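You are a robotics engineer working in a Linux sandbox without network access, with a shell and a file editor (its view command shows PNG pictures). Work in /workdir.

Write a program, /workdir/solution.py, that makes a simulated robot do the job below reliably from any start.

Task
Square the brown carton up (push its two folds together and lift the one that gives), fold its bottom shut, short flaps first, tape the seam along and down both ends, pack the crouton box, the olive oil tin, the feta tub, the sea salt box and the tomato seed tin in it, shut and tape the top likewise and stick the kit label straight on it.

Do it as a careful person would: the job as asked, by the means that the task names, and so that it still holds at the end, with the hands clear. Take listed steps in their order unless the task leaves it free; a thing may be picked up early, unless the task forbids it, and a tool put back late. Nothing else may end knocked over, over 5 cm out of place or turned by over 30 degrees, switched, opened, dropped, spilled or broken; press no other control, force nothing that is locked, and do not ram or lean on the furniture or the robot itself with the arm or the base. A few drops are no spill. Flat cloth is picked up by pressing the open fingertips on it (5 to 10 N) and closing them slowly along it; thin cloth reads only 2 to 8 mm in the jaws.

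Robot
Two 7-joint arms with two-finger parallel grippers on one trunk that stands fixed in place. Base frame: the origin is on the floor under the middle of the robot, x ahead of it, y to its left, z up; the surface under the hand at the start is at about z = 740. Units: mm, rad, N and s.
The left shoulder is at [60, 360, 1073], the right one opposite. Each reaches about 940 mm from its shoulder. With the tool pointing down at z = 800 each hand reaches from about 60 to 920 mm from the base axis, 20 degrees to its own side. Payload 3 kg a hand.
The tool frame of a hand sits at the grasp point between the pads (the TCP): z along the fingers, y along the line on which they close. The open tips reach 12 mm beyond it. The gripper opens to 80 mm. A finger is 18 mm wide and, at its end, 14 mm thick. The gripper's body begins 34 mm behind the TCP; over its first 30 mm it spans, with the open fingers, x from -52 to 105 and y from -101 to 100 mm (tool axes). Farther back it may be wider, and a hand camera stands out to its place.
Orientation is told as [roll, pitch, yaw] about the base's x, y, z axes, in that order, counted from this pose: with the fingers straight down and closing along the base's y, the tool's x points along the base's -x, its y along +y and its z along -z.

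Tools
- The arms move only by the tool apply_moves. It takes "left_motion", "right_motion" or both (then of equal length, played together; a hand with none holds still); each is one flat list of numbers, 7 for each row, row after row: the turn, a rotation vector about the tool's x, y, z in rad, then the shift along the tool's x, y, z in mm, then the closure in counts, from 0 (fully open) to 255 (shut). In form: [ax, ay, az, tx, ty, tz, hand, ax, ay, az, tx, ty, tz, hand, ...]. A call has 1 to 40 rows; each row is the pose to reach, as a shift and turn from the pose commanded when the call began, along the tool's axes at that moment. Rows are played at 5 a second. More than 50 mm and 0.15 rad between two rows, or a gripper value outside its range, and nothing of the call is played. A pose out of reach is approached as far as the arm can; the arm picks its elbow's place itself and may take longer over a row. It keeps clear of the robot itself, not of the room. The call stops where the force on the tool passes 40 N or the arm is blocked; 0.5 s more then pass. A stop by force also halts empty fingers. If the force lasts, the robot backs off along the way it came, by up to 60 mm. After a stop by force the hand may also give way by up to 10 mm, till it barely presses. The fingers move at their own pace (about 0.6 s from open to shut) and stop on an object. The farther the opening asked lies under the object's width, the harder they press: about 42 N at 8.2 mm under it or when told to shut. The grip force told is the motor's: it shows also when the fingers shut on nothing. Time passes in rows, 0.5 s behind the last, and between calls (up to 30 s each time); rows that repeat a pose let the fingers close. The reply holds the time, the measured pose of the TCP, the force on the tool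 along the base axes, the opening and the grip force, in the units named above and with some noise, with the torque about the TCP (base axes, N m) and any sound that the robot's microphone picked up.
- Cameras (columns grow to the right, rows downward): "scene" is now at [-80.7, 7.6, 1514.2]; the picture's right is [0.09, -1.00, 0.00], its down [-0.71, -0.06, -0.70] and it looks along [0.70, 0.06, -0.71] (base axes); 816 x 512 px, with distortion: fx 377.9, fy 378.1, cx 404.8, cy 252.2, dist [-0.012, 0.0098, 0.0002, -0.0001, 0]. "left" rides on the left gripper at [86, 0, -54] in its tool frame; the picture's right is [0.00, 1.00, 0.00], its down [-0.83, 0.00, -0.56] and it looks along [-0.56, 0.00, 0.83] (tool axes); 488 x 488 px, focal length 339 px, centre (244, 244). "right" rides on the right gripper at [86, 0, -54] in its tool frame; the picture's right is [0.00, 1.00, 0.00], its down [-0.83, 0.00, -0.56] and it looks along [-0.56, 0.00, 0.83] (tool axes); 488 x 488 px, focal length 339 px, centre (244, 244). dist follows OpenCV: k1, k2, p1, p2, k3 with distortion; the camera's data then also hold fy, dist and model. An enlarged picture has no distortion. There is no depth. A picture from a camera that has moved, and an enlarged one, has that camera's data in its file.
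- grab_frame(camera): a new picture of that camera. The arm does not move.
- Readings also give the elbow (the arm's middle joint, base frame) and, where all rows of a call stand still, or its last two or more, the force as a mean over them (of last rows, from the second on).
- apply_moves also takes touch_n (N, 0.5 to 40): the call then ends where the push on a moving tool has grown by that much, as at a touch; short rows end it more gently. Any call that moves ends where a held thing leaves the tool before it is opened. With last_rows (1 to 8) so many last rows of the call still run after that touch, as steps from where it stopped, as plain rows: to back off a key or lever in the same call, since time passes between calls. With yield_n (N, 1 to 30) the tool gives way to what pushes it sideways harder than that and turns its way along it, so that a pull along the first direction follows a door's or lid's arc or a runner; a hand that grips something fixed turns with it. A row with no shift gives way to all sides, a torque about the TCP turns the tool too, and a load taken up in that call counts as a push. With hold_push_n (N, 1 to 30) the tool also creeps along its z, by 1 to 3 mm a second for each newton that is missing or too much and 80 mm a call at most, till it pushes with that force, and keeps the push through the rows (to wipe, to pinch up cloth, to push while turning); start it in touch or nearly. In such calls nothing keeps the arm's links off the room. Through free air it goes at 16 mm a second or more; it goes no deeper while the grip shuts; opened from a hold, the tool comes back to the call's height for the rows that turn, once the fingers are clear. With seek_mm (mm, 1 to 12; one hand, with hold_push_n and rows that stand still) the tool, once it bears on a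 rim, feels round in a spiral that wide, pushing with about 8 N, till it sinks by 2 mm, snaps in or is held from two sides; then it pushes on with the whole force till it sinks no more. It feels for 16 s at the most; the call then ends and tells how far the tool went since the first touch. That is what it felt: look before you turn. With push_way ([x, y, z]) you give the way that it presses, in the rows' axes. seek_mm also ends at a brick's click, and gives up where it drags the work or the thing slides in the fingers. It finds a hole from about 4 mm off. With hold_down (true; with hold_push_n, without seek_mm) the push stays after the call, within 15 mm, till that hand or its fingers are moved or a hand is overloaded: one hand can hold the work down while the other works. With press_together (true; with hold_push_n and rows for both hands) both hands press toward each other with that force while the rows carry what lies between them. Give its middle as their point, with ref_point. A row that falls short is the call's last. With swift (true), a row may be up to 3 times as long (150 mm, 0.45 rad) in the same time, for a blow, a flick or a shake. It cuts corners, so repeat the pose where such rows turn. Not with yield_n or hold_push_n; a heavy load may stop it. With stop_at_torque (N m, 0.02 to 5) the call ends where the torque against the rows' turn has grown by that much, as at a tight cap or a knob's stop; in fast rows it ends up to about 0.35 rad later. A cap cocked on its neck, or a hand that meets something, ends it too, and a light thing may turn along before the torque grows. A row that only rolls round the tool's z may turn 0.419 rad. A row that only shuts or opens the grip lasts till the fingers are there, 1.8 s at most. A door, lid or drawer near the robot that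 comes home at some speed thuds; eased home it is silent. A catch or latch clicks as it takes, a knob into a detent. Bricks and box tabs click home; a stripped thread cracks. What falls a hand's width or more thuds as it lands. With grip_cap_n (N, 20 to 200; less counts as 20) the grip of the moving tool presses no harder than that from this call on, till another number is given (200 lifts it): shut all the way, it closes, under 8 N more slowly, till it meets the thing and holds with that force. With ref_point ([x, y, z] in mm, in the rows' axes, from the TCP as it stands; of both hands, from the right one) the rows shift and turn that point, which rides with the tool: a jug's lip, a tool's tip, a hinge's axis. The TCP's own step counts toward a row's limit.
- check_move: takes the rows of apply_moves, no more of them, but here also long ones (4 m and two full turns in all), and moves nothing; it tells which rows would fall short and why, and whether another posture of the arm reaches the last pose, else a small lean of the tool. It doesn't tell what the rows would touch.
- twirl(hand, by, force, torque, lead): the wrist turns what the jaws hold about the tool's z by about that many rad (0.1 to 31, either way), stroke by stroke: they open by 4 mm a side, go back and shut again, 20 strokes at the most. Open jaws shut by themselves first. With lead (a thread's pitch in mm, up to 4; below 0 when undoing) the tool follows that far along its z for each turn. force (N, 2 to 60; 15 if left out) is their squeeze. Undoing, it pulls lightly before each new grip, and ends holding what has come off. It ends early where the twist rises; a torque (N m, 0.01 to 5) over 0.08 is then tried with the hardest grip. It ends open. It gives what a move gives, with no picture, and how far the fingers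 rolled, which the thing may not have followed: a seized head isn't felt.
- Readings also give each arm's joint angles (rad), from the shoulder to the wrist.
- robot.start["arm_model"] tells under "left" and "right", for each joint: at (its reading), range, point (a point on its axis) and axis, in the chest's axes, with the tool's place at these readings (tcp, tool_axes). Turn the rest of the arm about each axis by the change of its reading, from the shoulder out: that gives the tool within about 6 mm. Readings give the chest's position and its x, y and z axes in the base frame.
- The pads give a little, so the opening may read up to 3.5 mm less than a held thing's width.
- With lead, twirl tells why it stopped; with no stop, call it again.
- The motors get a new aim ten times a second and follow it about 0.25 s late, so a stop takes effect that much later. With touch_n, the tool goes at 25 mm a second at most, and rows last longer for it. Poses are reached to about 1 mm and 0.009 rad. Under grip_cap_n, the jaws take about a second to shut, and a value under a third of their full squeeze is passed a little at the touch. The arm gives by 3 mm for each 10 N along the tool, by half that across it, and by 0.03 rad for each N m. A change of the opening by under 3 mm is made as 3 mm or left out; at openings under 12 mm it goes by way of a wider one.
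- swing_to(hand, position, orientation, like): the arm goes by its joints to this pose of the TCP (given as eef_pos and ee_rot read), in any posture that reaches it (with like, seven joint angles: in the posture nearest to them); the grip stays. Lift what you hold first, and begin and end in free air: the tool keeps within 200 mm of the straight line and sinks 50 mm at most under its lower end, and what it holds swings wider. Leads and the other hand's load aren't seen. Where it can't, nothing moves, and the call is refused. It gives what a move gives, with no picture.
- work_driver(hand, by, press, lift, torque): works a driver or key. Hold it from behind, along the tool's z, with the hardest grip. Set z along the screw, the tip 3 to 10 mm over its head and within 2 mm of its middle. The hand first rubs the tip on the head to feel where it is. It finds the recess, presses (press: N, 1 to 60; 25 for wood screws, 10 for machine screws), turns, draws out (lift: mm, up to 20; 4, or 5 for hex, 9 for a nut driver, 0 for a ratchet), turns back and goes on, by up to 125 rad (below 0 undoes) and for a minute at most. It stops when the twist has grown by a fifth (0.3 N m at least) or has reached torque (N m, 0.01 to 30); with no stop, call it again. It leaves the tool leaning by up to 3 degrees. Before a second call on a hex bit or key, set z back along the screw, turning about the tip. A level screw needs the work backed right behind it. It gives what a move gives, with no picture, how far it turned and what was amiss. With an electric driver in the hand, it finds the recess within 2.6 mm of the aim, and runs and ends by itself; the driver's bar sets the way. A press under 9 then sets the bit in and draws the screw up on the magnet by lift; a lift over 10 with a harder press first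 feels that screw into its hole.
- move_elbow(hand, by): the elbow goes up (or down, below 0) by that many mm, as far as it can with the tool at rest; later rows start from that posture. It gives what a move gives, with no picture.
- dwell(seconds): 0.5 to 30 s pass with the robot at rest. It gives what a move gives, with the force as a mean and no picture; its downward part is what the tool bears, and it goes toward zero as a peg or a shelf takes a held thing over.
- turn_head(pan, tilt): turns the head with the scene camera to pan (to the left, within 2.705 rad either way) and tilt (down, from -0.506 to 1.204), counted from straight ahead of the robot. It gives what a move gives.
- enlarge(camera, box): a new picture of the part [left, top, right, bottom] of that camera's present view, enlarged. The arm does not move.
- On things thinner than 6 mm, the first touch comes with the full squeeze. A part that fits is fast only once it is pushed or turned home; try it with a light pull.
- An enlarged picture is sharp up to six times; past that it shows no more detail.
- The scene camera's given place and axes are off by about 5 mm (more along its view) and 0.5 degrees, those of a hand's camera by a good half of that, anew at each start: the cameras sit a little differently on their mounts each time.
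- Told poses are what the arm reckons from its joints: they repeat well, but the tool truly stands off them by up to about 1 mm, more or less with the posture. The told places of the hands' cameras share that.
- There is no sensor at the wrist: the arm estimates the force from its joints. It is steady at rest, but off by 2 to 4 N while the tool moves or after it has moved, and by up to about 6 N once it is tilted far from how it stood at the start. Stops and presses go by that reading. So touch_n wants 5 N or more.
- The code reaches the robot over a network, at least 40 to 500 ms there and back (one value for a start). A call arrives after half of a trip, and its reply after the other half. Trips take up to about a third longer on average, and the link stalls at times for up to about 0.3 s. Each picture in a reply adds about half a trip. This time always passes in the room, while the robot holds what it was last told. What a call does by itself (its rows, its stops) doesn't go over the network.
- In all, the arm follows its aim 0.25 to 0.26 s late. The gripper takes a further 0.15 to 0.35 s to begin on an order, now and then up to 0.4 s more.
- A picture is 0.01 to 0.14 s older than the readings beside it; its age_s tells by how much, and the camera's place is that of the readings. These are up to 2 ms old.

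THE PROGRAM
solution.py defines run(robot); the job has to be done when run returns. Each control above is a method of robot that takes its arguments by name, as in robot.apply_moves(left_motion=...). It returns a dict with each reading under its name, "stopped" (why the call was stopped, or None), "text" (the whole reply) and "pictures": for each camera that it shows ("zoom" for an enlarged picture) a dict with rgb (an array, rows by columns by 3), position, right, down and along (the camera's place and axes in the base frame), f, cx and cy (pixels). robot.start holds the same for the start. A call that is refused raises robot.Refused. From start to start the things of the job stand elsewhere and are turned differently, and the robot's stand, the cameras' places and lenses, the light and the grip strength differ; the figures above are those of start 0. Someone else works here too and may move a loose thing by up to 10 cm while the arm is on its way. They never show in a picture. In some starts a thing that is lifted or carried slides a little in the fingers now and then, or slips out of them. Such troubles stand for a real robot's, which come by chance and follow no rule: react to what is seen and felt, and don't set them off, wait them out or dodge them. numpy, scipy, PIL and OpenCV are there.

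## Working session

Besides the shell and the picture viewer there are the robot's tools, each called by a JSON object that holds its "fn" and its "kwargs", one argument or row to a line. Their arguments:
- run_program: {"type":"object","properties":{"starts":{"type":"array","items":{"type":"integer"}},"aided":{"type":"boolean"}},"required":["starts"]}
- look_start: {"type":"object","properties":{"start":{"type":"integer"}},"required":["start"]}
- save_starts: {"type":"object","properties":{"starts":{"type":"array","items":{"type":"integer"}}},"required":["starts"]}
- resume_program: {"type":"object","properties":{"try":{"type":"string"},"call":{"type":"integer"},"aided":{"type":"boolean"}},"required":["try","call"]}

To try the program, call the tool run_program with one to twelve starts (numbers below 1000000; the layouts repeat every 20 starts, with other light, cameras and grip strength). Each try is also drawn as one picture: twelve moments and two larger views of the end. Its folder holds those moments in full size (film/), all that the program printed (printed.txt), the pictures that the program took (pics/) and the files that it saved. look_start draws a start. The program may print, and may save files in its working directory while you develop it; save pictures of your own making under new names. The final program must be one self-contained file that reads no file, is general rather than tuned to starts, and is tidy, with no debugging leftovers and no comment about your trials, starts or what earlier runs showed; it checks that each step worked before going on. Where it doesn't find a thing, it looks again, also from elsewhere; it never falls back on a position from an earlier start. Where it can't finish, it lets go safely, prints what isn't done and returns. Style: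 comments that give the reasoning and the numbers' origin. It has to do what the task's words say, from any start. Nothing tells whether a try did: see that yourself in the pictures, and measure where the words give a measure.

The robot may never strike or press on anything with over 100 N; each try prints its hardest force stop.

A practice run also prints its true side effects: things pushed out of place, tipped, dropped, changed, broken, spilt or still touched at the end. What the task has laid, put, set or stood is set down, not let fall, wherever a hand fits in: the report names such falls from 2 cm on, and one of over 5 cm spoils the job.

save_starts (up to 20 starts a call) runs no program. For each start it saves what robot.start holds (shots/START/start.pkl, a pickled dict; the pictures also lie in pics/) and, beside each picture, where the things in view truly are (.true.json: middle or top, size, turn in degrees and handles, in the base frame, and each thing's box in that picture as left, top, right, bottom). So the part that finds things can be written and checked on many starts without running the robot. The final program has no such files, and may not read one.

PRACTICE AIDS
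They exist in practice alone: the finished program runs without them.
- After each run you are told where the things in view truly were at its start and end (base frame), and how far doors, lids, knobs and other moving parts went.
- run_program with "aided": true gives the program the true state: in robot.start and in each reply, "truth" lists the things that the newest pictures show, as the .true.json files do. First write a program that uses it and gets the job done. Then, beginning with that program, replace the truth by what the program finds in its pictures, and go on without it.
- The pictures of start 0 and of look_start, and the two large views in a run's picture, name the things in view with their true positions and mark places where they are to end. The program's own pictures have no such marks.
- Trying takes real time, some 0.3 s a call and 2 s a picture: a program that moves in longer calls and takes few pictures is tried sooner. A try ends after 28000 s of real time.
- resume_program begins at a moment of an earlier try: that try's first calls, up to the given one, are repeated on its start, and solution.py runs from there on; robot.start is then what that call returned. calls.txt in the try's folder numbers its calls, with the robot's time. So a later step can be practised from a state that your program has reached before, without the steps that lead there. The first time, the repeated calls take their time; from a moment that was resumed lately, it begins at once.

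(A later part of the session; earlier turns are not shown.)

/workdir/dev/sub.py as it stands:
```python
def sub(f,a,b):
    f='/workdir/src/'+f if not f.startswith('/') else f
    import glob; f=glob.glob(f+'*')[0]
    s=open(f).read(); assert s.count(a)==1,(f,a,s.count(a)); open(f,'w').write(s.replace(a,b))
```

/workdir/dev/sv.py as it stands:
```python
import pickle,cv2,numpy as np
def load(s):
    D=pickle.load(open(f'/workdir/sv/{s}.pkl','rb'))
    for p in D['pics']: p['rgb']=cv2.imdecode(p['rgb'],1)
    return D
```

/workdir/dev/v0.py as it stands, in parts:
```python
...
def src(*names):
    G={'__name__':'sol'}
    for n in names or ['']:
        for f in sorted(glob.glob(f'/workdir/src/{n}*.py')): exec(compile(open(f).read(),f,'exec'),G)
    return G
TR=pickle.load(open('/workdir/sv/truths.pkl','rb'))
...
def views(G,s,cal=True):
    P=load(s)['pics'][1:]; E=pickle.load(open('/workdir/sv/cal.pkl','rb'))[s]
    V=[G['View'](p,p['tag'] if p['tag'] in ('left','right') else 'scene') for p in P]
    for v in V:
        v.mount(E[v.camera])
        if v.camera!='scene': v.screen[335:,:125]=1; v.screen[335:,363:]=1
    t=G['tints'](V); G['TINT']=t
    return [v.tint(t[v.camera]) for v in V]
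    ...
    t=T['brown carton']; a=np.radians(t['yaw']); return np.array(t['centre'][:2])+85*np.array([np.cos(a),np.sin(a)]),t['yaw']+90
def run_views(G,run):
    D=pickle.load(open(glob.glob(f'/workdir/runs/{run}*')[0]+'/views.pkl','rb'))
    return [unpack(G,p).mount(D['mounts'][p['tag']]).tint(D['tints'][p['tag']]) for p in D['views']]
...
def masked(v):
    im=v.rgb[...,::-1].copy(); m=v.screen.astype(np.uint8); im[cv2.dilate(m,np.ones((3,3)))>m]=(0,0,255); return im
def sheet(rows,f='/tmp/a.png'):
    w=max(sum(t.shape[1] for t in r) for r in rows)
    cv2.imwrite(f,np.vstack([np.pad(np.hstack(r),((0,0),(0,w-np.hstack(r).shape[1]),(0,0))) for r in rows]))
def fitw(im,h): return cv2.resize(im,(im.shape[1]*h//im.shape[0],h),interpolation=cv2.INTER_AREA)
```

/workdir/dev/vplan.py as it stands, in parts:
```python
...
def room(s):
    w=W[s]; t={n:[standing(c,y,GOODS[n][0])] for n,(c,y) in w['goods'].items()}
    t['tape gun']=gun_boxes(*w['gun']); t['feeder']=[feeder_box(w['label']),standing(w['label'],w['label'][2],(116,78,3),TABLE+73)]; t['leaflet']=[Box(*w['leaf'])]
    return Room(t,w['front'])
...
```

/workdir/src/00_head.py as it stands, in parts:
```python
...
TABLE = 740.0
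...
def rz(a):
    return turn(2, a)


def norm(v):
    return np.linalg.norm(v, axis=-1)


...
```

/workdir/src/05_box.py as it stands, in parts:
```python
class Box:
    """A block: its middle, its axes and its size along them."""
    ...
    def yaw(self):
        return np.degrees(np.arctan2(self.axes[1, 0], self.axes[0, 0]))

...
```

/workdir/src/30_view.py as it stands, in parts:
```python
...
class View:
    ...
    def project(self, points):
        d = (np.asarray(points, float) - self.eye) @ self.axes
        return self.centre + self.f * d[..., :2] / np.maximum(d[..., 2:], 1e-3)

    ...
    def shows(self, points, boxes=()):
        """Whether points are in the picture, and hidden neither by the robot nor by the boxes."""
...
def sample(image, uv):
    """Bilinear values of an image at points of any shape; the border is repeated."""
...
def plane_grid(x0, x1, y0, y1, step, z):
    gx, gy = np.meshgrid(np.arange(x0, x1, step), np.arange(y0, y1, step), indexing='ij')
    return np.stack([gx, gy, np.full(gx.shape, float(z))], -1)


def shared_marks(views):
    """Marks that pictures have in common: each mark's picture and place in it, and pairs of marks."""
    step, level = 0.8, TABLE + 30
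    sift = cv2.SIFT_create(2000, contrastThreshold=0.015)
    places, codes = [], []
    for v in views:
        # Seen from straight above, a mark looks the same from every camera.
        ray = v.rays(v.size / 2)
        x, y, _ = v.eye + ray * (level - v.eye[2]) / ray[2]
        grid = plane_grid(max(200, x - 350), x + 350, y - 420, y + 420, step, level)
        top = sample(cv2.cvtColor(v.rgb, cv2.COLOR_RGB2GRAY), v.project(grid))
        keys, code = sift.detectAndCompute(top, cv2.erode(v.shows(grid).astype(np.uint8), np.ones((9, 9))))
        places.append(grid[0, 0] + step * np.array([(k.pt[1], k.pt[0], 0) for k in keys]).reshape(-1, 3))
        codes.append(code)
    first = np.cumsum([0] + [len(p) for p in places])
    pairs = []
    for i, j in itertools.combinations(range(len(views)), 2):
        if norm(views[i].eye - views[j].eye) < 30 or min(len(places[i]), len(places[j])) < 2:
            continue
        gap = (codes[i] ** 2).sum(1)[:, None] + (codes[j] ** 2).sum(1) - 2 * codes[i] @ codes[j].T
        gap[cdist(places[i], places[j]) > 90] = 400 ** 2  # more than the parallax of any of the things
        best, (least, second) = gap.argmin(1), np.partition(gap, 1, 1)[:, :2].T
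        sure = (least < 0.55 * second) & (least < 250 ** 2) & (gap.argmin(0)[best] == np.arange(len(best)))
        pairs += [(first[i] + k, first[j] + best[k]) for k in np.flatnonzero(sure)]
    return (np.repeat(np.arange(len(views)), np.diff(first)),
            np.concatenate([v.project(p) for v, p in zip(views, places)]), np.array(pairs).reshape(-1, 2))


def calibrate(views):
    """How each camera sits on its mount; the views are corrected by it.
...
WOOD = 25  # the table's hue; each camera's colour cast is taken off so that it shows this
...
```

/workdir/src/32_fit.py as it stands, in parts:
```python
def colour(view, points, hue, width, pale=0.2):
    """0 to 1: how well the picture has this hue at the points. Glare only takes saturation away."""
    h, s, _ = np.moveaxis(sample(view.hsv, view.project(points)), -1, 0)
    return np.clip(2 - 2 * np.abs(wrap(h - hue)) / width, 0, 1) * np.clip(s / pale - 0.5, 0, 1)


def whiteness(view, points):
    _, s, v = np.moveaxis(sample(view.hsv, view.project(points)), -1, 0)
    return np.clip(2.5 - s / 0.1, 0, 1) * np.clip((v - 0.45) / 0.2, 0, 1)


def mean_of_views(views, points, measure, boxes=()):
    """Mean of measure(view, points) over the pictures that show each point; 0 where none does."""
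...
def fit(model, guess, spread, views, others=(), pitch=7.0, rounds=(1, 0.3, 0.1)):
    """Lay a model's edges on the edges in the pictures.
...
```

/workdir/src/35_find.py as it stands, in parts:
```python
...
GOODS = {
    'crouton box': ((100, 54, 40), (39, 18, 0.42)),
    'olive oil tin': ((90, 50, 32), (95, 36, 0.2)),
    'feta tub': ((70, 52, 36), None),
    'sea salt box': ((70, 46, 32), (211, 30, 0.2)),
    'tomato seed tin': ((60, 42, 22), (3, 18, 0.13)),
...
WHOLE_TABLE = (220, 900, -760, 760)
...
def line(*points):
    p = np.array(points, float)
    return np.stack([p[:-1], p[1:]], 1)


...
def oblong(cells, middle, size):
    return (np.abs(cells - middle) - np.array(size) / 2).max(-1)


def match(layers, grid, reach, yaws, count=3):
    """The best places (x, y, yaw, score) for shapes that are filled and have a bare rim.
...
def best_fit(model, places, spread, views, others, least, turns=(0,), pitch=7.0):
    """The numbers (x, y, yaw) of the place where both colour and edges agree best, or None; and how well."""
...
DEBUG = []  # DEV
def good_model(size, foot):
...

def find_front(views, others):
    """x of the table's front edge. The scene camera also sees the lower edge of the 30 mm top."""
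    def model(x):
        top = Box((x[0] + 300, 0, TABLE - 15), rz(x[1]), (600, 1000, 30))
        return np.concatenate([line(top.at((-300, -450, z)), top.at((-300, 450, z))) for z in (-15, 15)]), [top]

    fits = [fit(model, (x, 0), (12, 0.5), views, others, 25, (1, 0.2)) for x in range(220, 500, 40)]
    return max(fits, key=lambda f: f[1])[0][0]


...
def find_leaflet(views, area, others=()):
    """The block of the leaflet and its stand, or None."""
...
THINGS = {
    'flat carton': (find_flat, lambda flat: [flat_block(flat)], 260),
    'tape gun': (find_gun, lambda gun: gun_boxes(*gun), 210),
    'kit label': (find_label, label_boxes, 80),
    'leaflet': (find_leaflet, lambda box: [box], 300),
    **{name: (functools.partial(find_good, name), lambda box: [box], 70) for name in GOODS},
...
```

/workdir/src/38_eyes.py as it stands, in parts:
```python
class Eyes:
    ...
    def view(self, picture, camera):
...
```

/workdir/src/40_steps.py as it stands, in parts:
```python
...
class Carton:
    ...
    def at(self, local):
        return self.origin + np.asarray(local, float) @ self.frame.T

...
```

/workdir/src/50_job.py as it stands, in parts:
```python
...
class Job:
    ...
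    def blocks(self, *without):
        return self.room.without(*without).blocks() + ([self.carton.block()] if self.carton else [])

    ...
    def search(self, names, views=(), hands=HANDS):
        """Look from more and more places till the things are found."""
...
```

View /workdir/runs/076_start11/film.png

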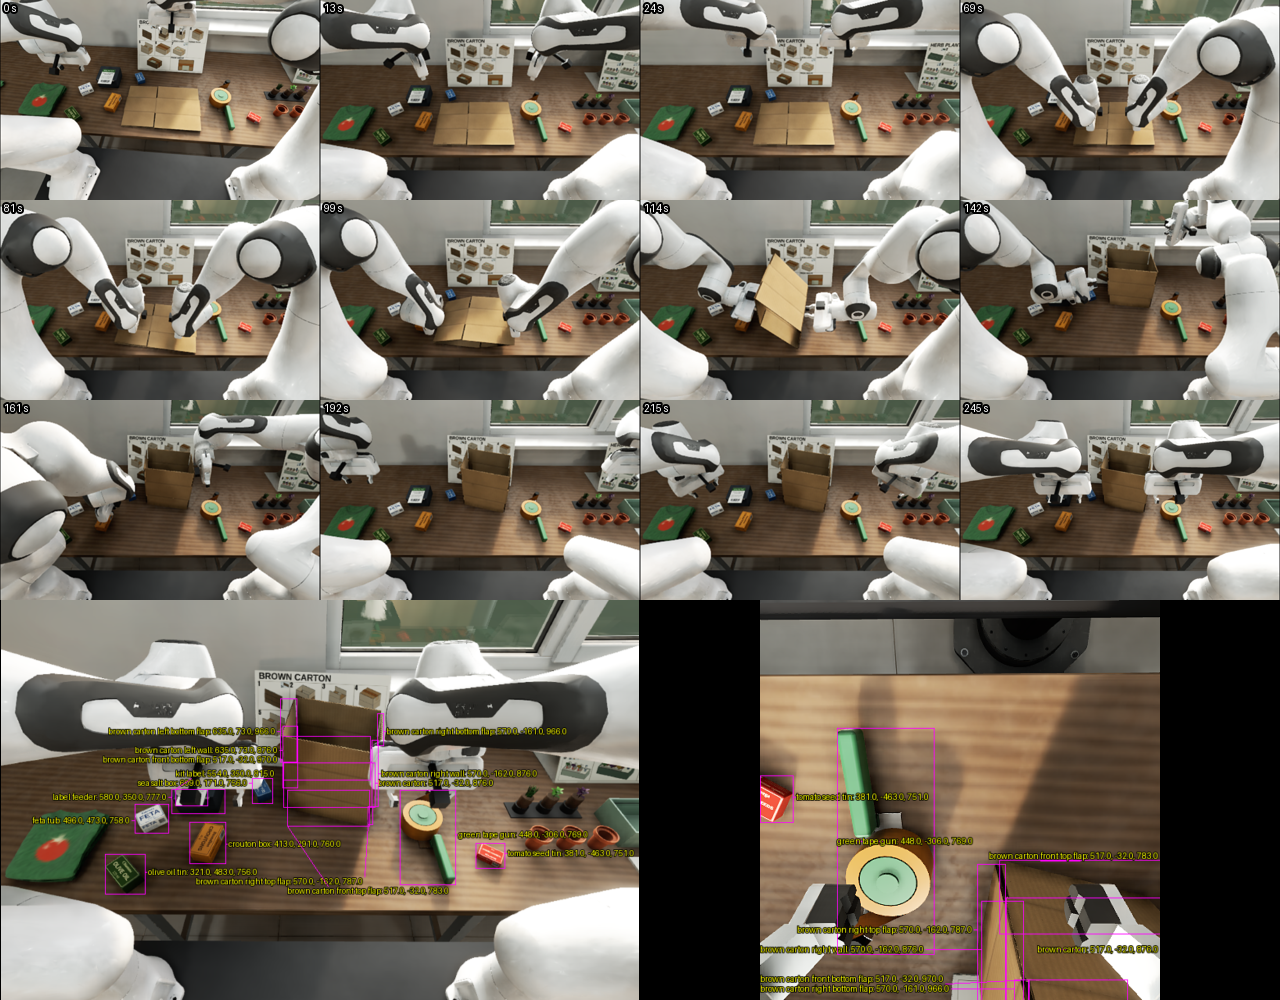

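```bash
cd /workdir && cat > dev/ck.py <<'EOF'
import sys,types,pickle,io,glob
from v0 import *
def job_of(G,run,stage):
    m=types.ModuleType('sol'); m.__dict__.update(G); sys.modules['sol']=m
    st=pickle.load(open(f'/workdir/runs/{run}/ck_{stage}.pkl','rb'))
    class U(pickle.Unpickler):
        def persistent_load(s,k): return None
    G.update(note=print,_f=lambda v,d=0:' '.join(f'%.{d}f'%x for x in v))
    return U(io.BytesIO(st['job'])).load(),st['truth']
EOF
cat > /tmp/t.py <<'EOF'
from ck import *
G=src(); globals().update({k:v for k,v in G.items() if k[0]!='_'})
for s in (1,2,3,5,8,9,10,11,12):
    J,T=job_of(G,f'076_start{s}','square_up'); L=J.seen.get('leaflet')
    print(s, L and (L.at((-60,0,0)).round(), round(L.yaw())), T.get('leaflet',{}).get('centre'), round(J.room.front))
J,T=job_of(G,'076_start11','square_up')
print(T.get('leaflet'))
EOF
./py /tmp/t.py; grep -h "plan" runs/076_start11/log.txt | head -3 | cut -c1-200;  grep -h "^# held" -A14 runs/076_start1/log.txt | tail -16 | sed 's/<attempt//g; s/<lay_tape<tape<tape_top//' | cut -c1-200
```

```text
1 (array([776.,  37., 874.]), 5) [805.0, 39.0, 873.0] 285
2 (array([812., -59., 874.]), 0) None 284
3 (array([821.,  16., 874.]), 4) None 285
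5 (array([778., 119., 874.]), -2) [806.0, 119.0, 873.0] 334
8 (array([903.,   8., 874.]), -2) None 386
9 (array([829., -22., 874.]), -9) None 336
10 (array([1194.,  401.,  874.]), 0) None 435
11 None [793.0, -10.0, 873.0] 238
12 (array([1196.,  387.,  874.]), 0) None 434
{'name': 'leaflet', 'centre': [793.0, -10.0, 873.0], 'size': [420.0, 193.0, 265.0], 'yaw': -90.0, 'tilt': 0, 'foot_top_z': [740.0, 1005.0]}
# plan [400 0 -8] 48  [570 -60 20] 3  [570 -60 20] 3  [610 -60 30] 17  flat 420 20 0
# plan [402 2 -8] 43  [570 -60 20] 3  [570 -60 20] 3  [610 -60 30] 17  flat 402 2 -8
--
# held 112.0 24.0 F 0 -1 -5 T 0.4 -0.3 -0.1 | -4 8 20 7 False
643 move t1356.8 l:636 -64 857 F -6 6 19 o17 r:467 208 959 F 1 -2 -3 o22
644 move t1358.5 l:637 -64 857 F -4 3 17 o17 r:470 200 959 F -1 -1 -4 o22 heard: rip
645 move<press t1360.0 l:637 -64 857 F -4 3 17 o17 r:469 200 959 F -2 1 -3 o22
646 move<press t1361.4 l:637 -64 857 F -4 3 16 o17 r:469 199 959 F -1 2 -3 o22
647 move<press t1362.8 l:637 -65 857 F -4 3 17 o17 r:469 199 959 F -1 2 -3 o22
648 move<press t1364.2 l:637 -65 857 F -4 3 17 o17 r:469 199 960 F -2 4 -2 o22
# wall 128.1 -12.0 F -0 4 -2 T 1.0 -0.1 0.1 | -2 4 17 0 False
649 move t1367.1 l:637 -68 857 F 2 -4 15 o17 r:471 196 915 F 1 -2 -4 o22 [brown at 663 -18 792 y-66 t90 d8] [crouton at 566 38 767 y-155 t0 d9] [oil at 646 -126 763 y24 t0 d10] [feta at 606 -41 761 y-
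# down 128.1 -56.0 F 0 -2 -4 T 0.6 -0.3 -0.1 | 0 -4 15 0 False
650 move t1369.0 l:637 -68 857 F 2 -4 14 o17 r:480 175 936 F 0 -1 -5 o22
651 move t1370.5 l:637 -68 857 F 2 -4 15 o17 r:484 166 944 F 0 -0 -5 o22
652 move t1372.2 l:637 -68 857 F 1 -4 15 o17 r:489 155 950 F 0 -1 -5 o22 [tape INr 29 -18 18 -57 -1 -21 y-68 t89 d3]
653 move t1373.8 l:637 -68 857 F 2 -4 15 o17 r:493 145 956 F 0 -1 -5 o22
654 move t1375.3 l:637 -67 857 F 2 -4 14 o17 r:497 134 961 F 0 -1 -5 o22 heard: snap
```

```bash
cd /workdir && cat > /tmp/t.py <<'EOF'
import re,sys
for s in (1,2,3,5,8,9,12):
    L=open(f'/workdir/runs/076_start{s}/log.txt').read().split('\n')
    for i,l in enumerate(L):
        if l.startswith('# held 112'):
            out=[]
            for m in L[i+1:i+16]:
                if m.startswith('# taped') or 'ease' in m: break
                if m.startswith('#'): out.append('<'+' '.join(m.split()[1:3])+'>'); continue
                g=re.search(r'l:(\S+) (\S+) \S+ F (\S+) (\S+) (\S+).*r:.* F (\S+) (\S+) (\S+) o',m).groups()
                b=re.search(r'\[brown[^\]]* (d\d+)',m)
                out.append(f"{g[6]}/{g[3]}"+('R' if 'rip' in m else '')+('S' if 'snap' in m else '')+(b.group(1) if b else ''))
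            t=next(m for m in L[i:]+['# taped ? ? ?'] if m.startswith('# taped'))
            print(s,' '.join(out),t.split()[4])
EOF
./py /tmp/t.py
```

```text
1 -1/2 3/2 4/2R 4/1 <wall 131.0> 3/0R <down 131.0> 3/0 3/-1 4/-1S <-40 131.0> -2/-0 1.00
1 -2/3 2/2 2/2R 3/1 4/1 4/1 4/1 4/-1 <wall 128.9> -2/-4d9 <down 128.9> -0/-4 -0/-3 -1/-4 -0/-4 0.50
1 -2/6 -1/3R 1/3 2/3 2/3 4/3 <wall 128.1> -2/-4d8 <down 128.1> -1/-4 -0/-4 -1/-4 -1/-4 -1/-4S <-32 128.1> ?
2 6/3 4/2 7/2 9/2R <wall 127.7> 6/-4d8 <down 127.7> 4/-3 4/-4 5/-4 4/-4 4/-3 4/-4S <-28 127.7> 2/-4 0.42
2 5/4 5/4 8/4R 8/3 9/3 <wall 128.3> 5/-5d8 <down 128.3> 3/-5 4/-5 4/-5 6/-5 4/-5S <-32 128.3> 3/-4 0.42
2 5/4 7/3R 8/3 8/3 9/2 9/2 <wall 128.4> 9/1R <down 128.4> 9/2 6/2 7/1S <-40 128.4> 5/2 1.00
2 5/5 6/4 8/4 8/4R 9/3 <wall 128.2> 10/2RS <down 128.2> 8/2 <-48 128.2> 3/2 1.00
3 1/6 4/6 4/6 5/5 6/4R 5/4 6/4 <wall 128.0> 6/2R <down 128.0> 5/2 3/2 5/3S <-40 128.0> 1/2 1.00
3 2/6 4/6R 6/5 7/4 6/4 7/4 7/4 <wall 128.5> 4/3RS <down 128.5> 4/3 <-48 128.5> 1/3 1.00
5 -1/4 5/2R <wall 132.0> 6/2R <down 132.0> 3/2 2/2 3/2S <-40 132.0> -1/2 1.00
5 -2/3 6/1R <wall 132.0> 4/1RS <down 132.0> 4/1 <-48 132.0> -2/1 1.00
8 -3/5 3/4 3/4 3/4R <wall 131.3> 2/3R <down 131.3> 3/2 3/2 3/2S <-40 131.3> -2/2 1.00
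8 -1/6 4/2 4/2R 4/2 5/2 <wall 130.5> 3/2RS <down 130.5> 4/2 <-48 130.5> -2/2 1.00
9 -3/3 1/2R 2/1 2/1 2/1 2/1 <wall 130.1> 3/0R <down 130.1> 2/-1 1/-1 2/-1S <-40 130.1> -2/-1 1.00
9 -2/2 2/1R 2/1 3/0 3/0 3/1 4/0 <wall 129.9> 3/0RS <down 129.9> 1/-0 <-48 129.9> -3/-0 1.00
12 -1/4 2/4 3/3R 3/3 2/2 3/2 4/1 <wall 128.1> 3/0R <down 128.1> 4/0 4/-0 5/-0S <-40 128.1> -1/-0 1.00
```

```bash
cd /workdir && cat > /tmp/t.py <<'EOF'
from ck import *
G=src(); globals().update({k:v for k,v in G.items() if k[0]!='_'})
rows=[]
for s in (10,11,12):
    V=[v for v in run_views(G,f'076_start{s}') if v.info['stage']=='survey'][:15]
    rows.append([fitw(masked(v),230) for v in V[:3]]+[fitw(masked(V[i]),230) for i in (9,10)])
    grid = plane_grid(500, 1200, -760,760, 8.0, TABLE)
    image = mean_of_views([v for v in V if v.camera == 'scene'], grid, whiteness)
    print(s,np.round(match([(image, lambda c: oblong(c, (30, 0), (60, 440)))], grid, 230, np.arange(-21, 22, 3), 4),2), V[-1].info['truth'].get('leaflet'))
sheet(rows)
for s in range(20):
    T=TR[s]; print(s, T.get('leaflet',{}).get('centre'),T.get('leaflet',{}).get('yaw'), T['brown carton']['centre'], T['brown carton']['yaw'])
EOF
./py /tmp/t.py
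```

```text
10 [[1.124e+03 5.280e+02 0.000e+00 7.800e-01]
 [1.124e+03 4.720e+02 0.000e+00 7.500e-01]
 [1.124e+03 3.680e+02 0.000e+00 7.400e-01]
 [1.124e+03 3.120e+02 0.000e+00 7.300e-01]] None
11 [[ 1.148e+03 -5.360e+02  0.000e+00  7.800e-01]
 [ 1.148e+03 -4.800e+02  0.000e+00  7.400e-01]
 [ 1.148e+03 -5.920e+02  0.000e+00  6.900e-01]
 [ 1.148e+03 -4.240e+02  0.000e+00  6.400e-01]] {'name': 'leaflet', 'centre': [793.0, -10.0, 873.0], 'size': [420.0, 193.0, 265.0], 'yaw': -90.0, 'tilt': 0, 'foot_top_z': [740.0, 1005.0]}
12 [[1.14e+03 5.36e+02 0.00e+00 6.90e-01]
 [1.14e+03 4.80e+02 0.00e+00 6.40e-01]
 [1.14e+03 4.24e+02 0.00e+00 6.20e-01]
 [1.14e+03 5.92e+02 0.00e+00 6.00e-01]] None
0 None None [610.0, 75.0, 742.0] -96.0
1 [805.0, 39.0, 873.0] -84.0 [510.0, 135.0, 742.0] -79.0
2 None None [469.0, 55.0, 742.0] -90.0
3 None None [474.0, 64.0, 742.0] -72.0
4 [793.0, -110.0, 873.0] -90.0 [419.0, 5.0, 742.0] -90.0
5 [806.0, 119.0, 873.0] -92.0 [441.0, 158.0, 742.0] -83.0
6 None None [439.0, 71.0, 742.0] -76.0
7 None None [460.0, 118.0, 742.0] -65.0
8 None None [529.0, 24.0, 742.0] -89.0
9 None None [529.0, 152.0, 742.0] -73.0
10 None None [741.0, -154.0, 742.0] -90.0
11 [793.0, -10.0, 873.0] -90.0 [419.0, 105.0, 742.0] -90.0
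12 None None [619.0, 55.0, 742.0] -90.0
13 [843.0, -110.0, 873.0] -90.0 [469.0, 5.0, 742.0] -90.0
14 None None [434.0, 61.0, 742.0] -88.0
15 None None [531.0, 33.0, 742.0] -67.0
16 [882.0, -53.0, 873.0] -93.0 [604.0, 19.0, 742.0] -86.0
17 [885.0, -168.0, 873.0] -89.0 [500.0, 13.0, 742.0] -89.0
18 None None [622.0, 84.0, 742.0] -85.0
19 None None [519.0, 205.0, 742.0] -90.0
```

View /tmp/a.png

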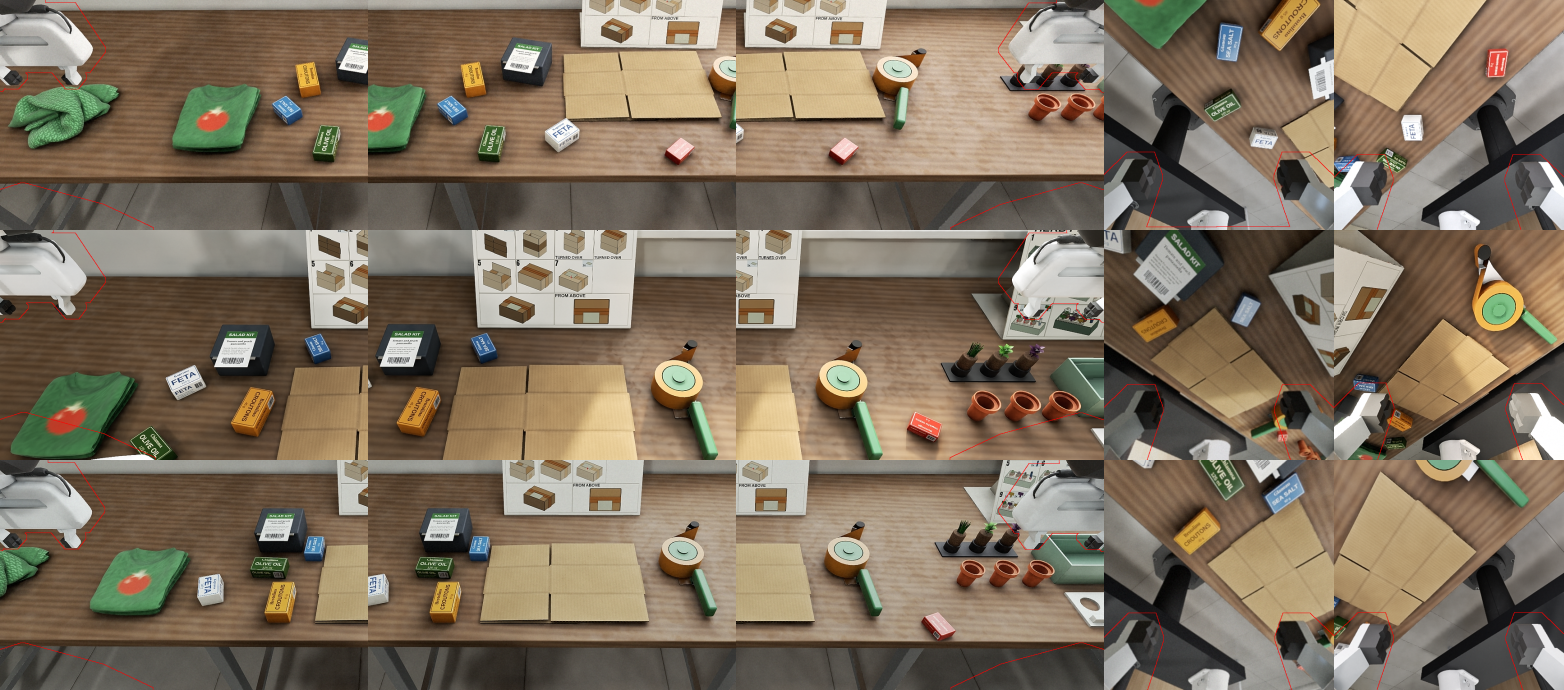

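```bash
cd /workdir && cat > /tmp/e.py <<'EOF'
from sub import sub
sub('20_', "if touch and 'touch' in why:", "if touch and 'as much as was asked' in why:")
sub('35_', """    grid = plane_grid(max(area[0], 500), area[1] + 300, *area[2:], 8.0, TABLE)
    image = mean_of_views([v for v in views if v.camera == 'scene'], grid, whiteness)
    places = match([(image, lambda c: oblong(c, (30, 0), (60, 440)))], grid, 230, np.arange(-21, 22, 3), 4)
    x = best_fit(model, places, (8, 12, 2), views, others, 0.4, pitch=15)[0]
""", """    grid = plane_grid(500, 1020, -600, 600, 8.0, TABLE)
    image = mean_of_views([v for v in views if v.camera == 'scene'], grid, lambda v, p: whiteness(v, p, 0.2))
    places = match([(image, lambda c: oblong(c, (30, 0), (60, 440)))], grid, 230, np.arange(-21, 22, 3), 6)
    x = best_fit(model, places, (8, 12, 2), views, others, 0.4, pitch=15)[0]
""")
sub('32_', """def whiteness(view, points):
    _, s, v = np.moveaxis(sample(view.hsv, view.project(points)), -1, 0)
    return np.clip(2.5 - s / 0.1, 0, 1) * np.clip((v - 0.45) / 0.2, 0, 1)""", """def whiteness(view, points, dark=0.45):
    _, s, v = np.moveaxis(sample(view.hsv, view.project(points)), -1, 0)
    return np.clip(2.5 - s / 0.1, 0, 1) * np.clip((v - dark) / 0.2, 0, 1)""")
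EOF
./py /tmp/e.py; cat > /tmp/t.py <<'EOF'
from ck import *
G=src(); globals().update({k:v for k,v in G.items() if k[0]!='_'})
def go(s,V):
    DEBUG[:]=[0]; L=find_leaflet(V,WHOLE_TABLE); T=TR[s].get('leaflet')
    print(s,L and (L.at((-60,0,-148.5)).round()[:2],round(L.yaw())), T and (T['centre'][0]-96,T['centre'][1],T['yaw']+90), np.round(sorted(DEBUG[1:])[::-1][:3],2).tolist())
for s in (1,2,3,5,8,9,10,11,12): go(s,[v for v in run_views(G,f'076_start{s}/') if v.info['stage']=='survey'][:15] if 0 else [v for v in run_views(G,f'076_start{s}') if v.info['stage']=='survey'][:15])
for s in range(20): go(s,views(G,s))
EOF
sed -i "s#glob.glob(f'/workdir/runs/{run}\*')\[0\]#sorted(glob.glob(f'/workdir/runs/{run}*'))[0]#" dev/v0.py; sed -i 's/^def run_views(G,run):/def run_views(G,run,sel=lambda p:True):/; s/for p in D\[.views.\]\]/for p in D["views"] if sel(p)]/' dev/v0.py; sed -i "s/^for s in (1,2,3,5,8,9,10,11,12): go.*/for s in (1,2,3,5,8,9,10,11,12): go(s,run_views(G,f'076_start{s}',lambda p:p['stage']=='survey')[:15])/" /tmp/t.py; ./py /tmp/t.py
```

```text
1 (array([978., 381.]), 0) (709.0, 39.0, 6.0) [[0.51, 0.58], [0.35, 0.54], [0.24, 0.58]]
2 (array([745., -59.]), 0) None [[0.76, 0.6], [0.63, 0.68], [0.61, 0.59]]
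3 (array([ 976., -456.]), 0) None [[0.6, 0.52], [0.57, 0.55], [0.52, 0.62]]
5 (array([710., 122.]), -2) (710.0, 119.0, -2.0) [[0.69, 0.57], [0.5, 0.43], [0.44, 0.46]]
8 (array([836.,  11.]), -2) None [[0.78, 0.56], [0.43, 0.45], [0.24, 0.52]]
9 (array([763., -12.]), -9) None [[0.75, 0.55], [0.47, 0.46], [0.47, 0.34]]
10 (array([ 910., -302.]), -2) None [[0.8, 0.55], [0.61, 0.41], [0.54, 0.42]]
11 (array([697.,  -9.]), 0) (697.0, -10.0, 0.0) [[0.72, 0.57], [0.56, 0.57], [0.49, 0.66]]
12 (array([898., -59.]), 0) None [[0.76, 0.54], [0.48, 0.43], [0.44, 0.4]]
0 (array([845.,   2.]), -7) None [[0.74, 0.57], [0.55, 0.47], [0.53, 0.55]]
1 (array([710.,  30.]), 5) (709.0, 39.0, 6.0) [[0.67, 0.51], [0.51, 0.37], [0.47, 0.34]]
2 (array([745., -60.]), 0) None [[0.85, 0.58], [0.6, 0.46], [0.28, 0.52]]
3 (array([754.,  11.]), 4) None [[0.8, 0.51], [0.62, 0.38], [0.57, 0.39]]
4 (array([ 698., -110.]), 0) (697.0, -110.0, 0.0) [[0.79, 0.58], [0.57, 0.45], [0.52, 0.4]]
5 (array([711., 121.]), -2) (710.0, 119.0, -2.0) [[0.7, 0.56], [0.57, 0.42], [0.47, 0.45]]
6 (array([790., -60.]), -3) None [[0.76, 0.6], [0.62, 0.49], [0.61, 0.51]]
7 (array([786.,  48.]), -7) None [[0.83, 0.55], [0.64, 0.34], [0.62, 0.4]]
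8 (array([836.,  11.]), -2) None [[0.77, 0.69], [0.57, 0.58], [0.56, 0.51]]
9 (array([762., -12.]), -9) None [[0.79, 0.55], [0.56, 0.46], [0.53, 0.44]]
10 (array([ 911., -303.]), -2) None [[0.87, 0.81], [0.75, 0.63], [0.68, 0.65]]
11 (array([697.,  -9.]), 0) (697.0, -10.0, 0.0) [[0.69, 0.58], [0.3, 0.51], [0.3, 0.58]]
12 None None [[0.3, 0.16], [0.28, 0.16], [0.19, 0.15]]
13 (array([ 747., -109.]), 0) (747.0, -110.0, 0.0) [[0.77, 0.57], [0.57, 0.43], [0.51, 0.38]]
14 (array([765.,  20.]), 3) None [[0.75, 0.55], [0.55, 0.37], [0.53, 0.43]]
15 (array([869., -35.]), -2) None [[0.81, 0.58], [0.6, 0.44], [0.59, 0.44]]
16 (array([786., -48.]), -3) (786.0, -53.0, -3.0) [[0.81, 0.57], [0.65, 0.43], [0.34, 0.43]]
17 (array([ 791., -171.]), 1) (789.0, -168.0, 1.0) [[0.86, 0.7], [0.67, 0.53], [0.62, 0.52]]
18 (array([783., -54.]), 4) None [[0.6, 0.73], [0.48, 0.48], [0.48, 0.49]]
19 (array([797.,  90.]), 0) None [[0.85, 0.55], [0.62, 0.45], [0.48, 0.56]]
```

```bash
cd /workdir && grep -n "\.hsv\|\.log\b\|\.screen\|\.rgb" src/*.py dev/v0.py dev/harness.py | cut -c1-170
```

```text
src/30_view.py:11:        self.rgb = np.ascontiguousarray(picture['rgb'])
src/30_view.py:17:        self.size = np.array(self.rgb.shape[1::-1])
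src/30_view.py:18:        smooth = cv2.GaussianBlur(self.rgb.astype(np.float32), (0, 0), 0.7)
src/30_view.py:19:        self.log = np.log(smooth + 25)  # an edge then has the same step in sun and in shade
src/30_view.py:20:        self.hsv = cv2.cvtColor(smooth / 255, cv2.COLOR_RGB2HSV)
src/30_view.py:21:        self.screen = np.zeros(self.rgb.shape[:2], np.float32)  # 1 where the robot is in the way
src/30_view.py:24:        self.hsv[..., 0] -= shift
src/30_view.py:47:        seen = self.inside(uv, 3) & (sample(self.screen, uv) < 0.5)
src/30_view.py:80:        top = sample(cv2.cvtColor(v.rgb, cv2.COLOR_RGB2GRAY), v.project(grid))
src/30_view.py:157:        h, s, _ = sample(v.hsv, v.project(grid[v.shows(grid)])).T
src/32_fit.py:5:    h, s, _ = np.moveaxis(sample(view.hsv, view.project(points)), -1, 0)
src/32_fit.py:10:    _, s, v = np.moveaxis(sample(view.hsv, view.project(points)), -1, 0)
src/32_fit.py:62:            jump = sum(sample(v.log, line + shift + t * tangent[:, None]) - sample(v.log, line - shift + t * tangent[:, None])
src/32_fit.py:74:        pull = np.exp(ndimage.grey_dilation(np.log(peaks + 1e-4), structure=-0.5 * (reach[None] / width) ** 2))
src/35_find.py:226:        _, s, light = np.moveaxis(sample(v.hsv, v.project(grid)), -1, 0)
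src/38_eyes.py:26:                cv2.fillConvexPoly(v.screen, cv2.convexHull(v.project(ahead).astype(np.int32)), 1)
src/38_eyes.py:27:        v.screen = cv2.dilate(v.screen, np.ones((9, 9)))
src/40_steps.py:232:        r, _, b = np.moveaxis(sample(view.log, view.project(points)), -1, 0)
dev/v0.py:11:    p=dict(p); p['rgb']=cv2.imdecode(p['rgb'],1)[...,::-1]; v=G['View'](p,p['tag']); v.screen=cv2.imdecode(p['screen'],0).astype(np.float32); v.info=p; retur
dev/v0.py:17:        if v.camera!='scene': v.screen[335:,:125]=1; v.screen[335:,363:]=1
dev/v0.py:44:    im=v.rgb[...,::-1].copy(); m=v.screen.astype(np.uint8); im[cv2.dilate(m,np.ones((3,3)))>m]=(0,0,255); return im
dev/harness.py:6:        s.note(robot.start); s.log = open('log.txt', 'w')
dev/harness.py:32:                s.refused += 1; s.calls += REFUSED_COUNTS; print('refused', name, str(e)[:100], file=s.log); raise
dev/harness.py:40:            print(t + s.changes(r), file=s.log, flush=True)
dev/harness.py:56:    print('#', *a, file=_P.log, flush=True)
dev/harness.py:75:    _VIEWS.append(dict(rgb=cv2.imencode('.png', v.rgb[..., ::-1])[1], f=v.f, cx=v.centre[0], cy=v.centre[1], position=v.told[0], right=v.told[1][:, 0], 
dev/harness.py:76:                       screen=cv2.imencode('.png', v.screen.astype(np.uint8))[1], call=_P.calls, stage=_STAGE[0], truth=dict(_P.truth), new=list(_P.new)
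dev/harness.py:95:            print('#####', stage.__name__, file=_P.log, flush=True)
```

```bash
cd /workdir && cat > dev/odd.py <<'EOF'
"""unexplained moves of things, slides, stops"""
import re,sys,glob
for d in sorted(glob.glob(f'/workdir/runs/{sys.argv[1]}*'),key=lambda d:int(d.split('start')[-1])):
    out=[]
    for l in open(d+'/log.txt'):
        if l[0]=='#':
            if 'AGAIN' in l or 'FAILED' in l or 'not there' in l: out.append(l[2:170].strip().replace('stopped in ','').replace('; the commanded pose',''))
            continue
        w=l.split(); chain=w[1].replace('<attempt','').replace('<travel<go','')
        for m in re.finditer(r'\[(\w+) (at|IN\w) ([^\]]*) d(\d+)\]',l):
            n,where,p,dd=m.groups(); dd=int(dd)
            if n=='brown':
                if dd<9 or re.search('square_up|carry_square|turn_upright',chain) and not re.search('swing|hand<',chain): continue
            elif where=='at':
                if dd<7 or re.search('drag|push_to_end',chain) or (n!='tape' and n!='kit' and re.search('_top|label',chain)): continue
                if n in('tape','kit') and re.search('lay_tape|put_gun|label',chain) and 'take_' not in chain: continue
            elif dd<4 or n=='kit': continue
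            out.append(f'{w[0]} {chain[:44]} {n} {where} {p} d{dd}')
        if 'STOP' in l and 'as was asked' not in l and 'left the tool' not in l: out.append(f'{w[0]} {chain[:50]} '+l.split('STOP')[1][:70].strip())
    print('==',d.split('/')[-1]); print('\n'.join('  '+o for o in out[:int(sys.argv[2]) if len(sys.argv)>2 else 14]))
EOF
./py dev/odd.py 076 | grep -v "AGAIN\|FAILED"; ./py dev/odd.py 075 | grep -v "AGAIN\|FAILED"
```

```text
== 076_start1
  558 move<lay_tape<tape<tape_top brown at 659 -11 792 y-67 t90 d9
== 076_start2
  48 hand<look<square_up brown at 476 38 742 y-83 t0 d18
  236 move<lay_tape<tape<tape_bottom tape INr 26 -15 22 -55 -6 -27 y-70 t89 d8
  280 move<nudge<take_gun<lay_tape<tape<tape_botto tape INr 26 -17 23 -53 -0 -26 y2 t7 d8
  335 move<lay_tape<tape<tape_bottom tape INr 26 -14 24 -55 -6 -26 y-69 t90 d7
  376 move<nudge<take_gun<lay_tape<tape<tape_botto tape INr 27 -17 22 -54 0 -26 y2 t6 d7
  822 move<jaws<take_label<lay_label<stick_label kit at 608 300 828 y-90 t0 d9
  823 move<take_label<lay_label<stick_label kit at 596 301 921 y-90 t59 d94
  824 move<ease<take_label<lay_label<stick_label kit at 527 301 931 y-90 t58 d70
  838 move<ease<withdraw<stick_label brown at 631 21 792 y-70 t90 d48
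  carton not there q0.20
  855 move<ease<withdraw<stick_label brown at 611 72 792 y-71 t90 d51
  carton not there q0.20
== 076_start3
  144 swing<come_to_carton<lay_tape<tape<tape_bott tape INr 26 -17 23 -54 1 -26 y-15 t15 d7
  557 move<put_gun_back<tape<tape_top tape INr 26 -17 23 -53 -0 -26 y-7 t5 d6
  559 move<put_gun_back<tape<tape_top tape INr 28 -17 21 -55 0 -23 y-7 t1 d4
  580 move<jaws<take_label<lay_label<stick_label kit at 629 313 829 y-86 t0 d10
  581 move<take_label<lay_label<stick_label kit at 616 312 921 y-86 t59 d93
  582 move<ease<take_label<lay_label<stick_label kit at 547 308 931 y-86 t59 d70
  593 move<ease<withdraw<stick_label brown at 626 52 792 y-64 t90 d50
  carton not there q0.21
  609 move<ease<withdraw<stick_label brown at 602 100 792 y-64 t90 d48
  carton not there q0.19
  626 move<ease<withdraw<stick_label brown at 575 149 792 y-65 t90 d51
== 076_start4

== 076_start5
  540 move<lay_tape<tape<tape_top tape INr 28 -19 19 -55 3 -20 y-121 t90 d4
  542 move<lay_tape<tape<tape_top tape INr 29 -18 19 -56 0 -20 y110 t89 d4
  598 move<jaws<take_label<lay_label<stick_label kit at 639 450 829 y-90 t0 d10
  599 move<take_label<lay_label<stick_label kit at 627 450 920 y-90 t59 d92
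  600 move<ease<take_label<lay_label<stick_label kit at 557 449 930 y-90 t58 d71
  611 move<ease<withdraw<stick_label brown at 626 148 792 y-80 t90 d49
  carton not there q0.25
  627 move<ease<withdraw<stick_label brown at 614 202 792 y-81 t90 d50
  carton not there q0.27
== 076_start6

== 076_start7

== 076_start8
  455 move<pick<put_in<pack seed at 445 -576 751 y163 t0 d53
  644 move<take_label<lay_label<stick_label kit at 699 309 822 y-94 t0 d7
  645 move<jaws<take_label<lay_label<stick_label kit at 690 310 844 y-94 t51 d24
  646 move<take_label<lay_label<stick_label kit at 692 310 922 y-94 t59 d78
  647 move<ease<take_label<lay_label<stick_label kit at 623 316 932 y-94 t58 d70
  658 move<ease<withdraw<stick_label brown at 652 28 792 y-69 t90 d52
  carton not there q0.21
  674 move<ease<withdraw<stick_label brown at 640 58 792 y-70 t90 d27
  carton not there q0.26
  690 move<ease<withdraw<stick_label brown at 628 93 792 y-70 t90 d31
== 076_start9
  46 hand<look<square_up brown at 444 156 742 y-89 t0 d85
  70 hand<look<square_up brown at 427 154 742 y-89 t0 d17
  380 swing<come_to_carton<lower_in<put_in<pack oil INl 1 -0 18 y-16 t3 d7
  691 move<jaws<take_label<lay_label<stick_label kit at 716 399 844 y-126 t52 d24
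  692 move<take_label<lay_label<stick_label kit at 717 397 918 y-126 t59 d74
  693 move<ease<take_label<lay_label<stick_label kit at 661 437 929 y-126 t58 d70
  704 move<ease<withdraw<stick_label brown at 652 207 792 y-69 t90 d56
  carton not there q0.24
  721 move<ease<withdraw<stick_label brown at 631 259 792 y-70 t90 d50
== 076_start10
== 076_start11
  61 move<square_up stopped in row 10 (right hand): the arm was blocked (hand on somethin
  62 move<ease<withdraw stopped in row 7 (right hand): the arm was blocked (hand on something
  70 swing<square_up brown at 529 -51 876 y-100 t90 d17
  71 swing<square_up brown at 518 -34 876 y-105 t90 d20
== 076_start12
== 075_start2
  48 hand<look<square_up brown at 392 17 742 y-89 t0 d86
  168 move<nudge<take_gun<tape<tape_bottom tape INr 28 -18 22 -53 0 -26 y2 t6 d7
== 075_start3
  144 move<nudge<take_gun<tape<tape_bottom tape INr 26 -17 22 -54 1 -27 y-7 t6 d8
  226 move<nudge<lay_tape<tape<tape_bottom brown at 485 -34 876 y-65 t90 d9
== 075_start4
  47 hand<look<square_up brown at 465 4 742 y-99 t0 d46
== 075_start5
  315 move<nudge<pick<put_in<pack oil INl 1 1 16 y-57 t1 d5
== 075_start6
  61 hand<look<square_up brown at 447 91 742 y-82 t0 d22
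== 075_start7
  66 hand<look<square_up brown at 485 163 742 y-81 t0 d51
```

```bash
cd /workdir && cat > /tmp/e.py <<'EOF'
from sub import sub
sub('30_', """        smooth = cv2.GaussianBlur(self.rgb.astype(np.float32), (0, 0), 0.7)
        self.log = np.log(smooth + 25)  # an edge then has the same step in sun and in shade
        self.hsv = cv2.cvtColor(smooth / 255, cv2.COLOR_RGB2HSV)
        self.screen = np.zeros(self.rgb.shape[:2], np.float32)  # 1 where the robot is in the way

    def tint(self, shift):
        self.hsv[..., 0] -= shift
        return self
""", """        self.smooth = cv2.GaussianBlur(self.rgb.astype(np.uint16) * 256, (0, 0), 0.7)
        self.screen = np.zeros(self.rgb.shape[:2], np.uint8)  # 1 where the robot is in the way
        self.cast = 0

    def tint(self, cast):
        self.cast = cast
        return self

    def light(self, uv):
        \"\"\"The logarithm of red, green and blue: an edge then has the same step in sun and in shade.\"\"\"
        return np.log(sample(self.smooth, uv) / np.float32(256) + 25)

    def hsv(self, points):
        \"\"\"Hue, saturation and value at points in the room.\"\"\"
        rgb = sample(self.smooth, self.project(points)) / np.float32(255 * 256)
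        h, s, v = np.moveaxis(cv2.cvtColor(rgb.reshape(1, -1, 3), cv2.COLOR_RGB2HSV).reshape(rgb.shape), -1, 0)
        return h - self.cast, s, v
""")
sub('30_', "h, s, _ = sample(v.hsv, v.project(grid[v.shows(grid)])).T\n        hues.setdefault(v.camera, []).extend(h[(h > 10) & (h < 48) & (s > 0.2)])",
 "h, s, _ = v.hsv(grid)\n        hues.setdefault(v.camera, []).extend(h[v.shows(grid) & (h > 10) & (h < 48) & (s > 0.2)])")
sub('32_', "h, s, _ = np.moveaxis(sample(view.hsv, view.project(points)), -1, 0)", "h, s, _ = view.hsv(points)")
sub('32_', "_, s, v = np.moveaxis(sample(view.hsv, view.project(points)), -1, 0)", "_, s, v = view.hsv(points)")
sub('32_', """sum(sample(v.log, line + shift + t * tangent[:, None]) - sample(v.log, line - shift + t * tangent[:, None])
""", """sum(v.light(line + shift + t * tangent[:, None]) - v.light(line - shift + t * tangent[:, None])
""")
sub('35_', "_, s, light = np.moveaxis(sample(v.hsv, v.project(grid)), -1, 0)", "_, s, light = v.hsv(grid)")
sub('40_', "np.moveaxis(sample(view.log, view.project(points)), -1, 0)", "np.moveaxis(view.light(view.project(points)), -1, 0)")
sub('35_', """def find_front(views):""", "def find_front(views, others):")
sub('35_', "views, (), 25, (1, 0.2))", "views, others, 25, (1, 0.2))")
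sub('35_', """    return max(fits, key=lambda f: f[1])[0][0]
""", """
    def wood(x):
        grid = plane_grid(x - 20, x + 20, -450, 450, 10.0, TABLE)
        return mean_of_views(views, grid, lambda v, p: colour(v, p, WOOD, 14, 0.12), others).mean()

    return max(fits, key=lambda f: f[1] + wood(f[0][0] + 30) - wood(f[0][0] - 50))[0][0]
""")
sub('50_', """    job.room.front = find_front(views)
""", """    job.search(THINGS, views)
    job.room.front = find_front(views, job.blocks())
""")
sub('50_', """ = [leaflet]
    job.search(THINGS, views)
""", """ = [leaflet]
""")
sub('30_', "step, level = 0.8, TABLE + 30", "step, level = STEP, TABLE + 30")
EOF
./py /tmp/e.py; sed -i 's/v.screen=cv2.imdecode(p\[.screen.\],0).astype(np.float32)/v.screen=cv2.imdecode(p["screen"],0)/' dev/v0.py; cat > /tmp/t.py <<'EOF'
from ck import *
import resource
G=src(); G['STEP']=float(sys.argv[1]); globals().update({k:v for k,v in G.items() if k[0]!='_'})
E=[]
for s in (1,2,3,5,8,9,10,11,12):
    V=run_views(G,f'076_start{s}',lambda p:p['stage']=='survey')[:15]
    T={}
    for v in V: T.update(v.info['truth'])
    t=time.time(); calibrate(V); t=time.time()-t
    e=[]
    for n in GOODS:
        c=np.array(T[n]['centre']); size=GOODS[n][0]
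        for cam in ('left','right','scene'):
            W=[v for v in V if v.camera==cam and v.shows(c[None])[0]]
            if not W or (cam=='left')!=(c[1]>0) and cam!='scene': continue
            x,q=fit(good_model(size,TABLE),(*c[:2],T[n]['yaw']),(3,3,3),W)
            if q>.5: e.append((cam=='scene',norm(x[:2]-c[:2])))
    e=np.array(e); E.append([e[e[:,0]==k,1].mean() for k in (0,1)])
    if sys.argv[2:]: print(s,round(find_front(V,())),end='; ')
print(sys.argv[1],np.round(E,1).T.tolist(),np.mean(E,0).round(2),'t',round(t,1),resource.getrusage(0).ru_maxrss//1024)
EOF
./py /tmp/t.py 0.8 f; ./py /tmp/t.py 1.0; ./py /tmp/t.py 1.25
```

```text
1 285; 2 284; 3 285; 5 228; 8 386; 9 336; 10 435; 11 238; 12 434; 0.8 [[1.4, 1.7, 1.7, 1.6, 3.1, 1.2, 1.0, 1.3, 1.3], [1.1, 2.2, 1.6, 1.0, 3.2, 1.8, 1.5, 1.4, 1.0]] [1.58 1.66] t 5.7 492
1.0 [[1.3, 1.7, 1.6, 1.5, 3.2, 1.3, 0.9, 1.3, 1.3], [0.9, 2.4, 1.6, 1.0, 3.0, 1.9, 1.5, 1.3, 1.1]] [1.57 1.63] t 5.3 409
1.25 [[1.4, 1.8, 1.6, 1.5, 2.8, 1.3, 1.0, 1.3, 1.5], [1.1, 2.2, 1.7, 1.1, 3.0, 2.1, 1.5, 1.4, 1.1]] [1.58 1.68] t 3.7 343
```

```bash
cd /workdir && sed -i 's/step, level = STEP, TABLE + 30/step, level = 1.25, TABLE + 30/' src/30_view.py && cat > /tmp/t.py <<'EOF'
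from ck import *
G=src(); globals().update({k:v for k,v in G.items() if k[0]!='_'})
for s in (5,2):
  V=run_views(G,f'076_start{s}',lambda p:p['stage']=='survey')[:15]
  J,T=job_of(G,f'076_start{s}','square_up')
  for others in ((),J.blocks()):
    def model(x):
        top = Box((x[0] + 300, 0, TABLE - 15), rz(x[1]), (600, 1000, 30))
        return np.concatenate([line(top.at((-300, -450, z)), top.at((-300, 450, z))) for z in (-15, 15)]), [top]
    fits = [fit(model, (x, 0), (12, 0.5), V, others, 25, (1, 0.2)) for x in range(220, 500, 40)]
    def wood(x):
        grid = plane_grid(x - 20, x + 20, -450, 450, 10.0, TABLE)
        return mean_of_views(V, grid, lambda v, p: colour(v, p, WOOD, 14, 0.12), others).mean()
    print([(round(f[0][0]),round(f[1],2),round(float(wood(f[0][0]+30)),2),round(float(wood(f[0][0]-50)),2)) for f in fits])
  if s==5: sheet([[fitw(masked(V[i]),260) for i in (1,5,6,9,10)]])
EOF
./py /tmp/t.py
```

```text
[(228, np.float64(0.45), 0.56, 0.17), (228, np.float64(0.45), 0.56, 0.17), (319, np.float64(0.22), 0.78, 0.56), (334, np.float64(0.43), 0.82, 0.58), (401, np.float64(0.12), 0.79, 0.78), (416, np.float64(0.12), 0.78, 0.82), (480, np.float64(0.11), 0.84, 0.8)]
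[(228, np.float64(0.45), 0.56, 0.17), (228, np.float64(0.45), 0.56, 0.17), (319, np.float64(0.25), 0.53, 0.56), (334, np.float64(0.62), 0.54, 0.56), (401, np.float64(0.16), 0.46, 0.52), (443, np.float64(0.15), 0.45, 0.52), (449, np.float64(0.14), 0.45, 0.51)]
[(228, np.float64(0.58), 0.24, 0.0), (284, np.float64(0.82), 0.96, 0.16), (284, np.float64(0.82), 0.96, 0.16), (330, np.float64(0.33), 0.64, 0.41), (355, np.float64(0.22), 0.62, 0.94), (421, np.float64(0.16), 0.74, 0.62), (497, np.float64(0.14), 0.71, 0.75)]
[(228, np.float64(0.58), 0.24, 0.0), (284, np.float64(0.82), 1.0, 0.16), (284, np.float64(0.82), 1.0, 0.16), (354, np.float64(0.19), 0.4, 0.91), (351, np.float64(0.17), 0.39, 0.81), (377, np.float64(0.13), 0.45, 0.87), (485, np.float64(0.19), 0.37, 0.48)]
```

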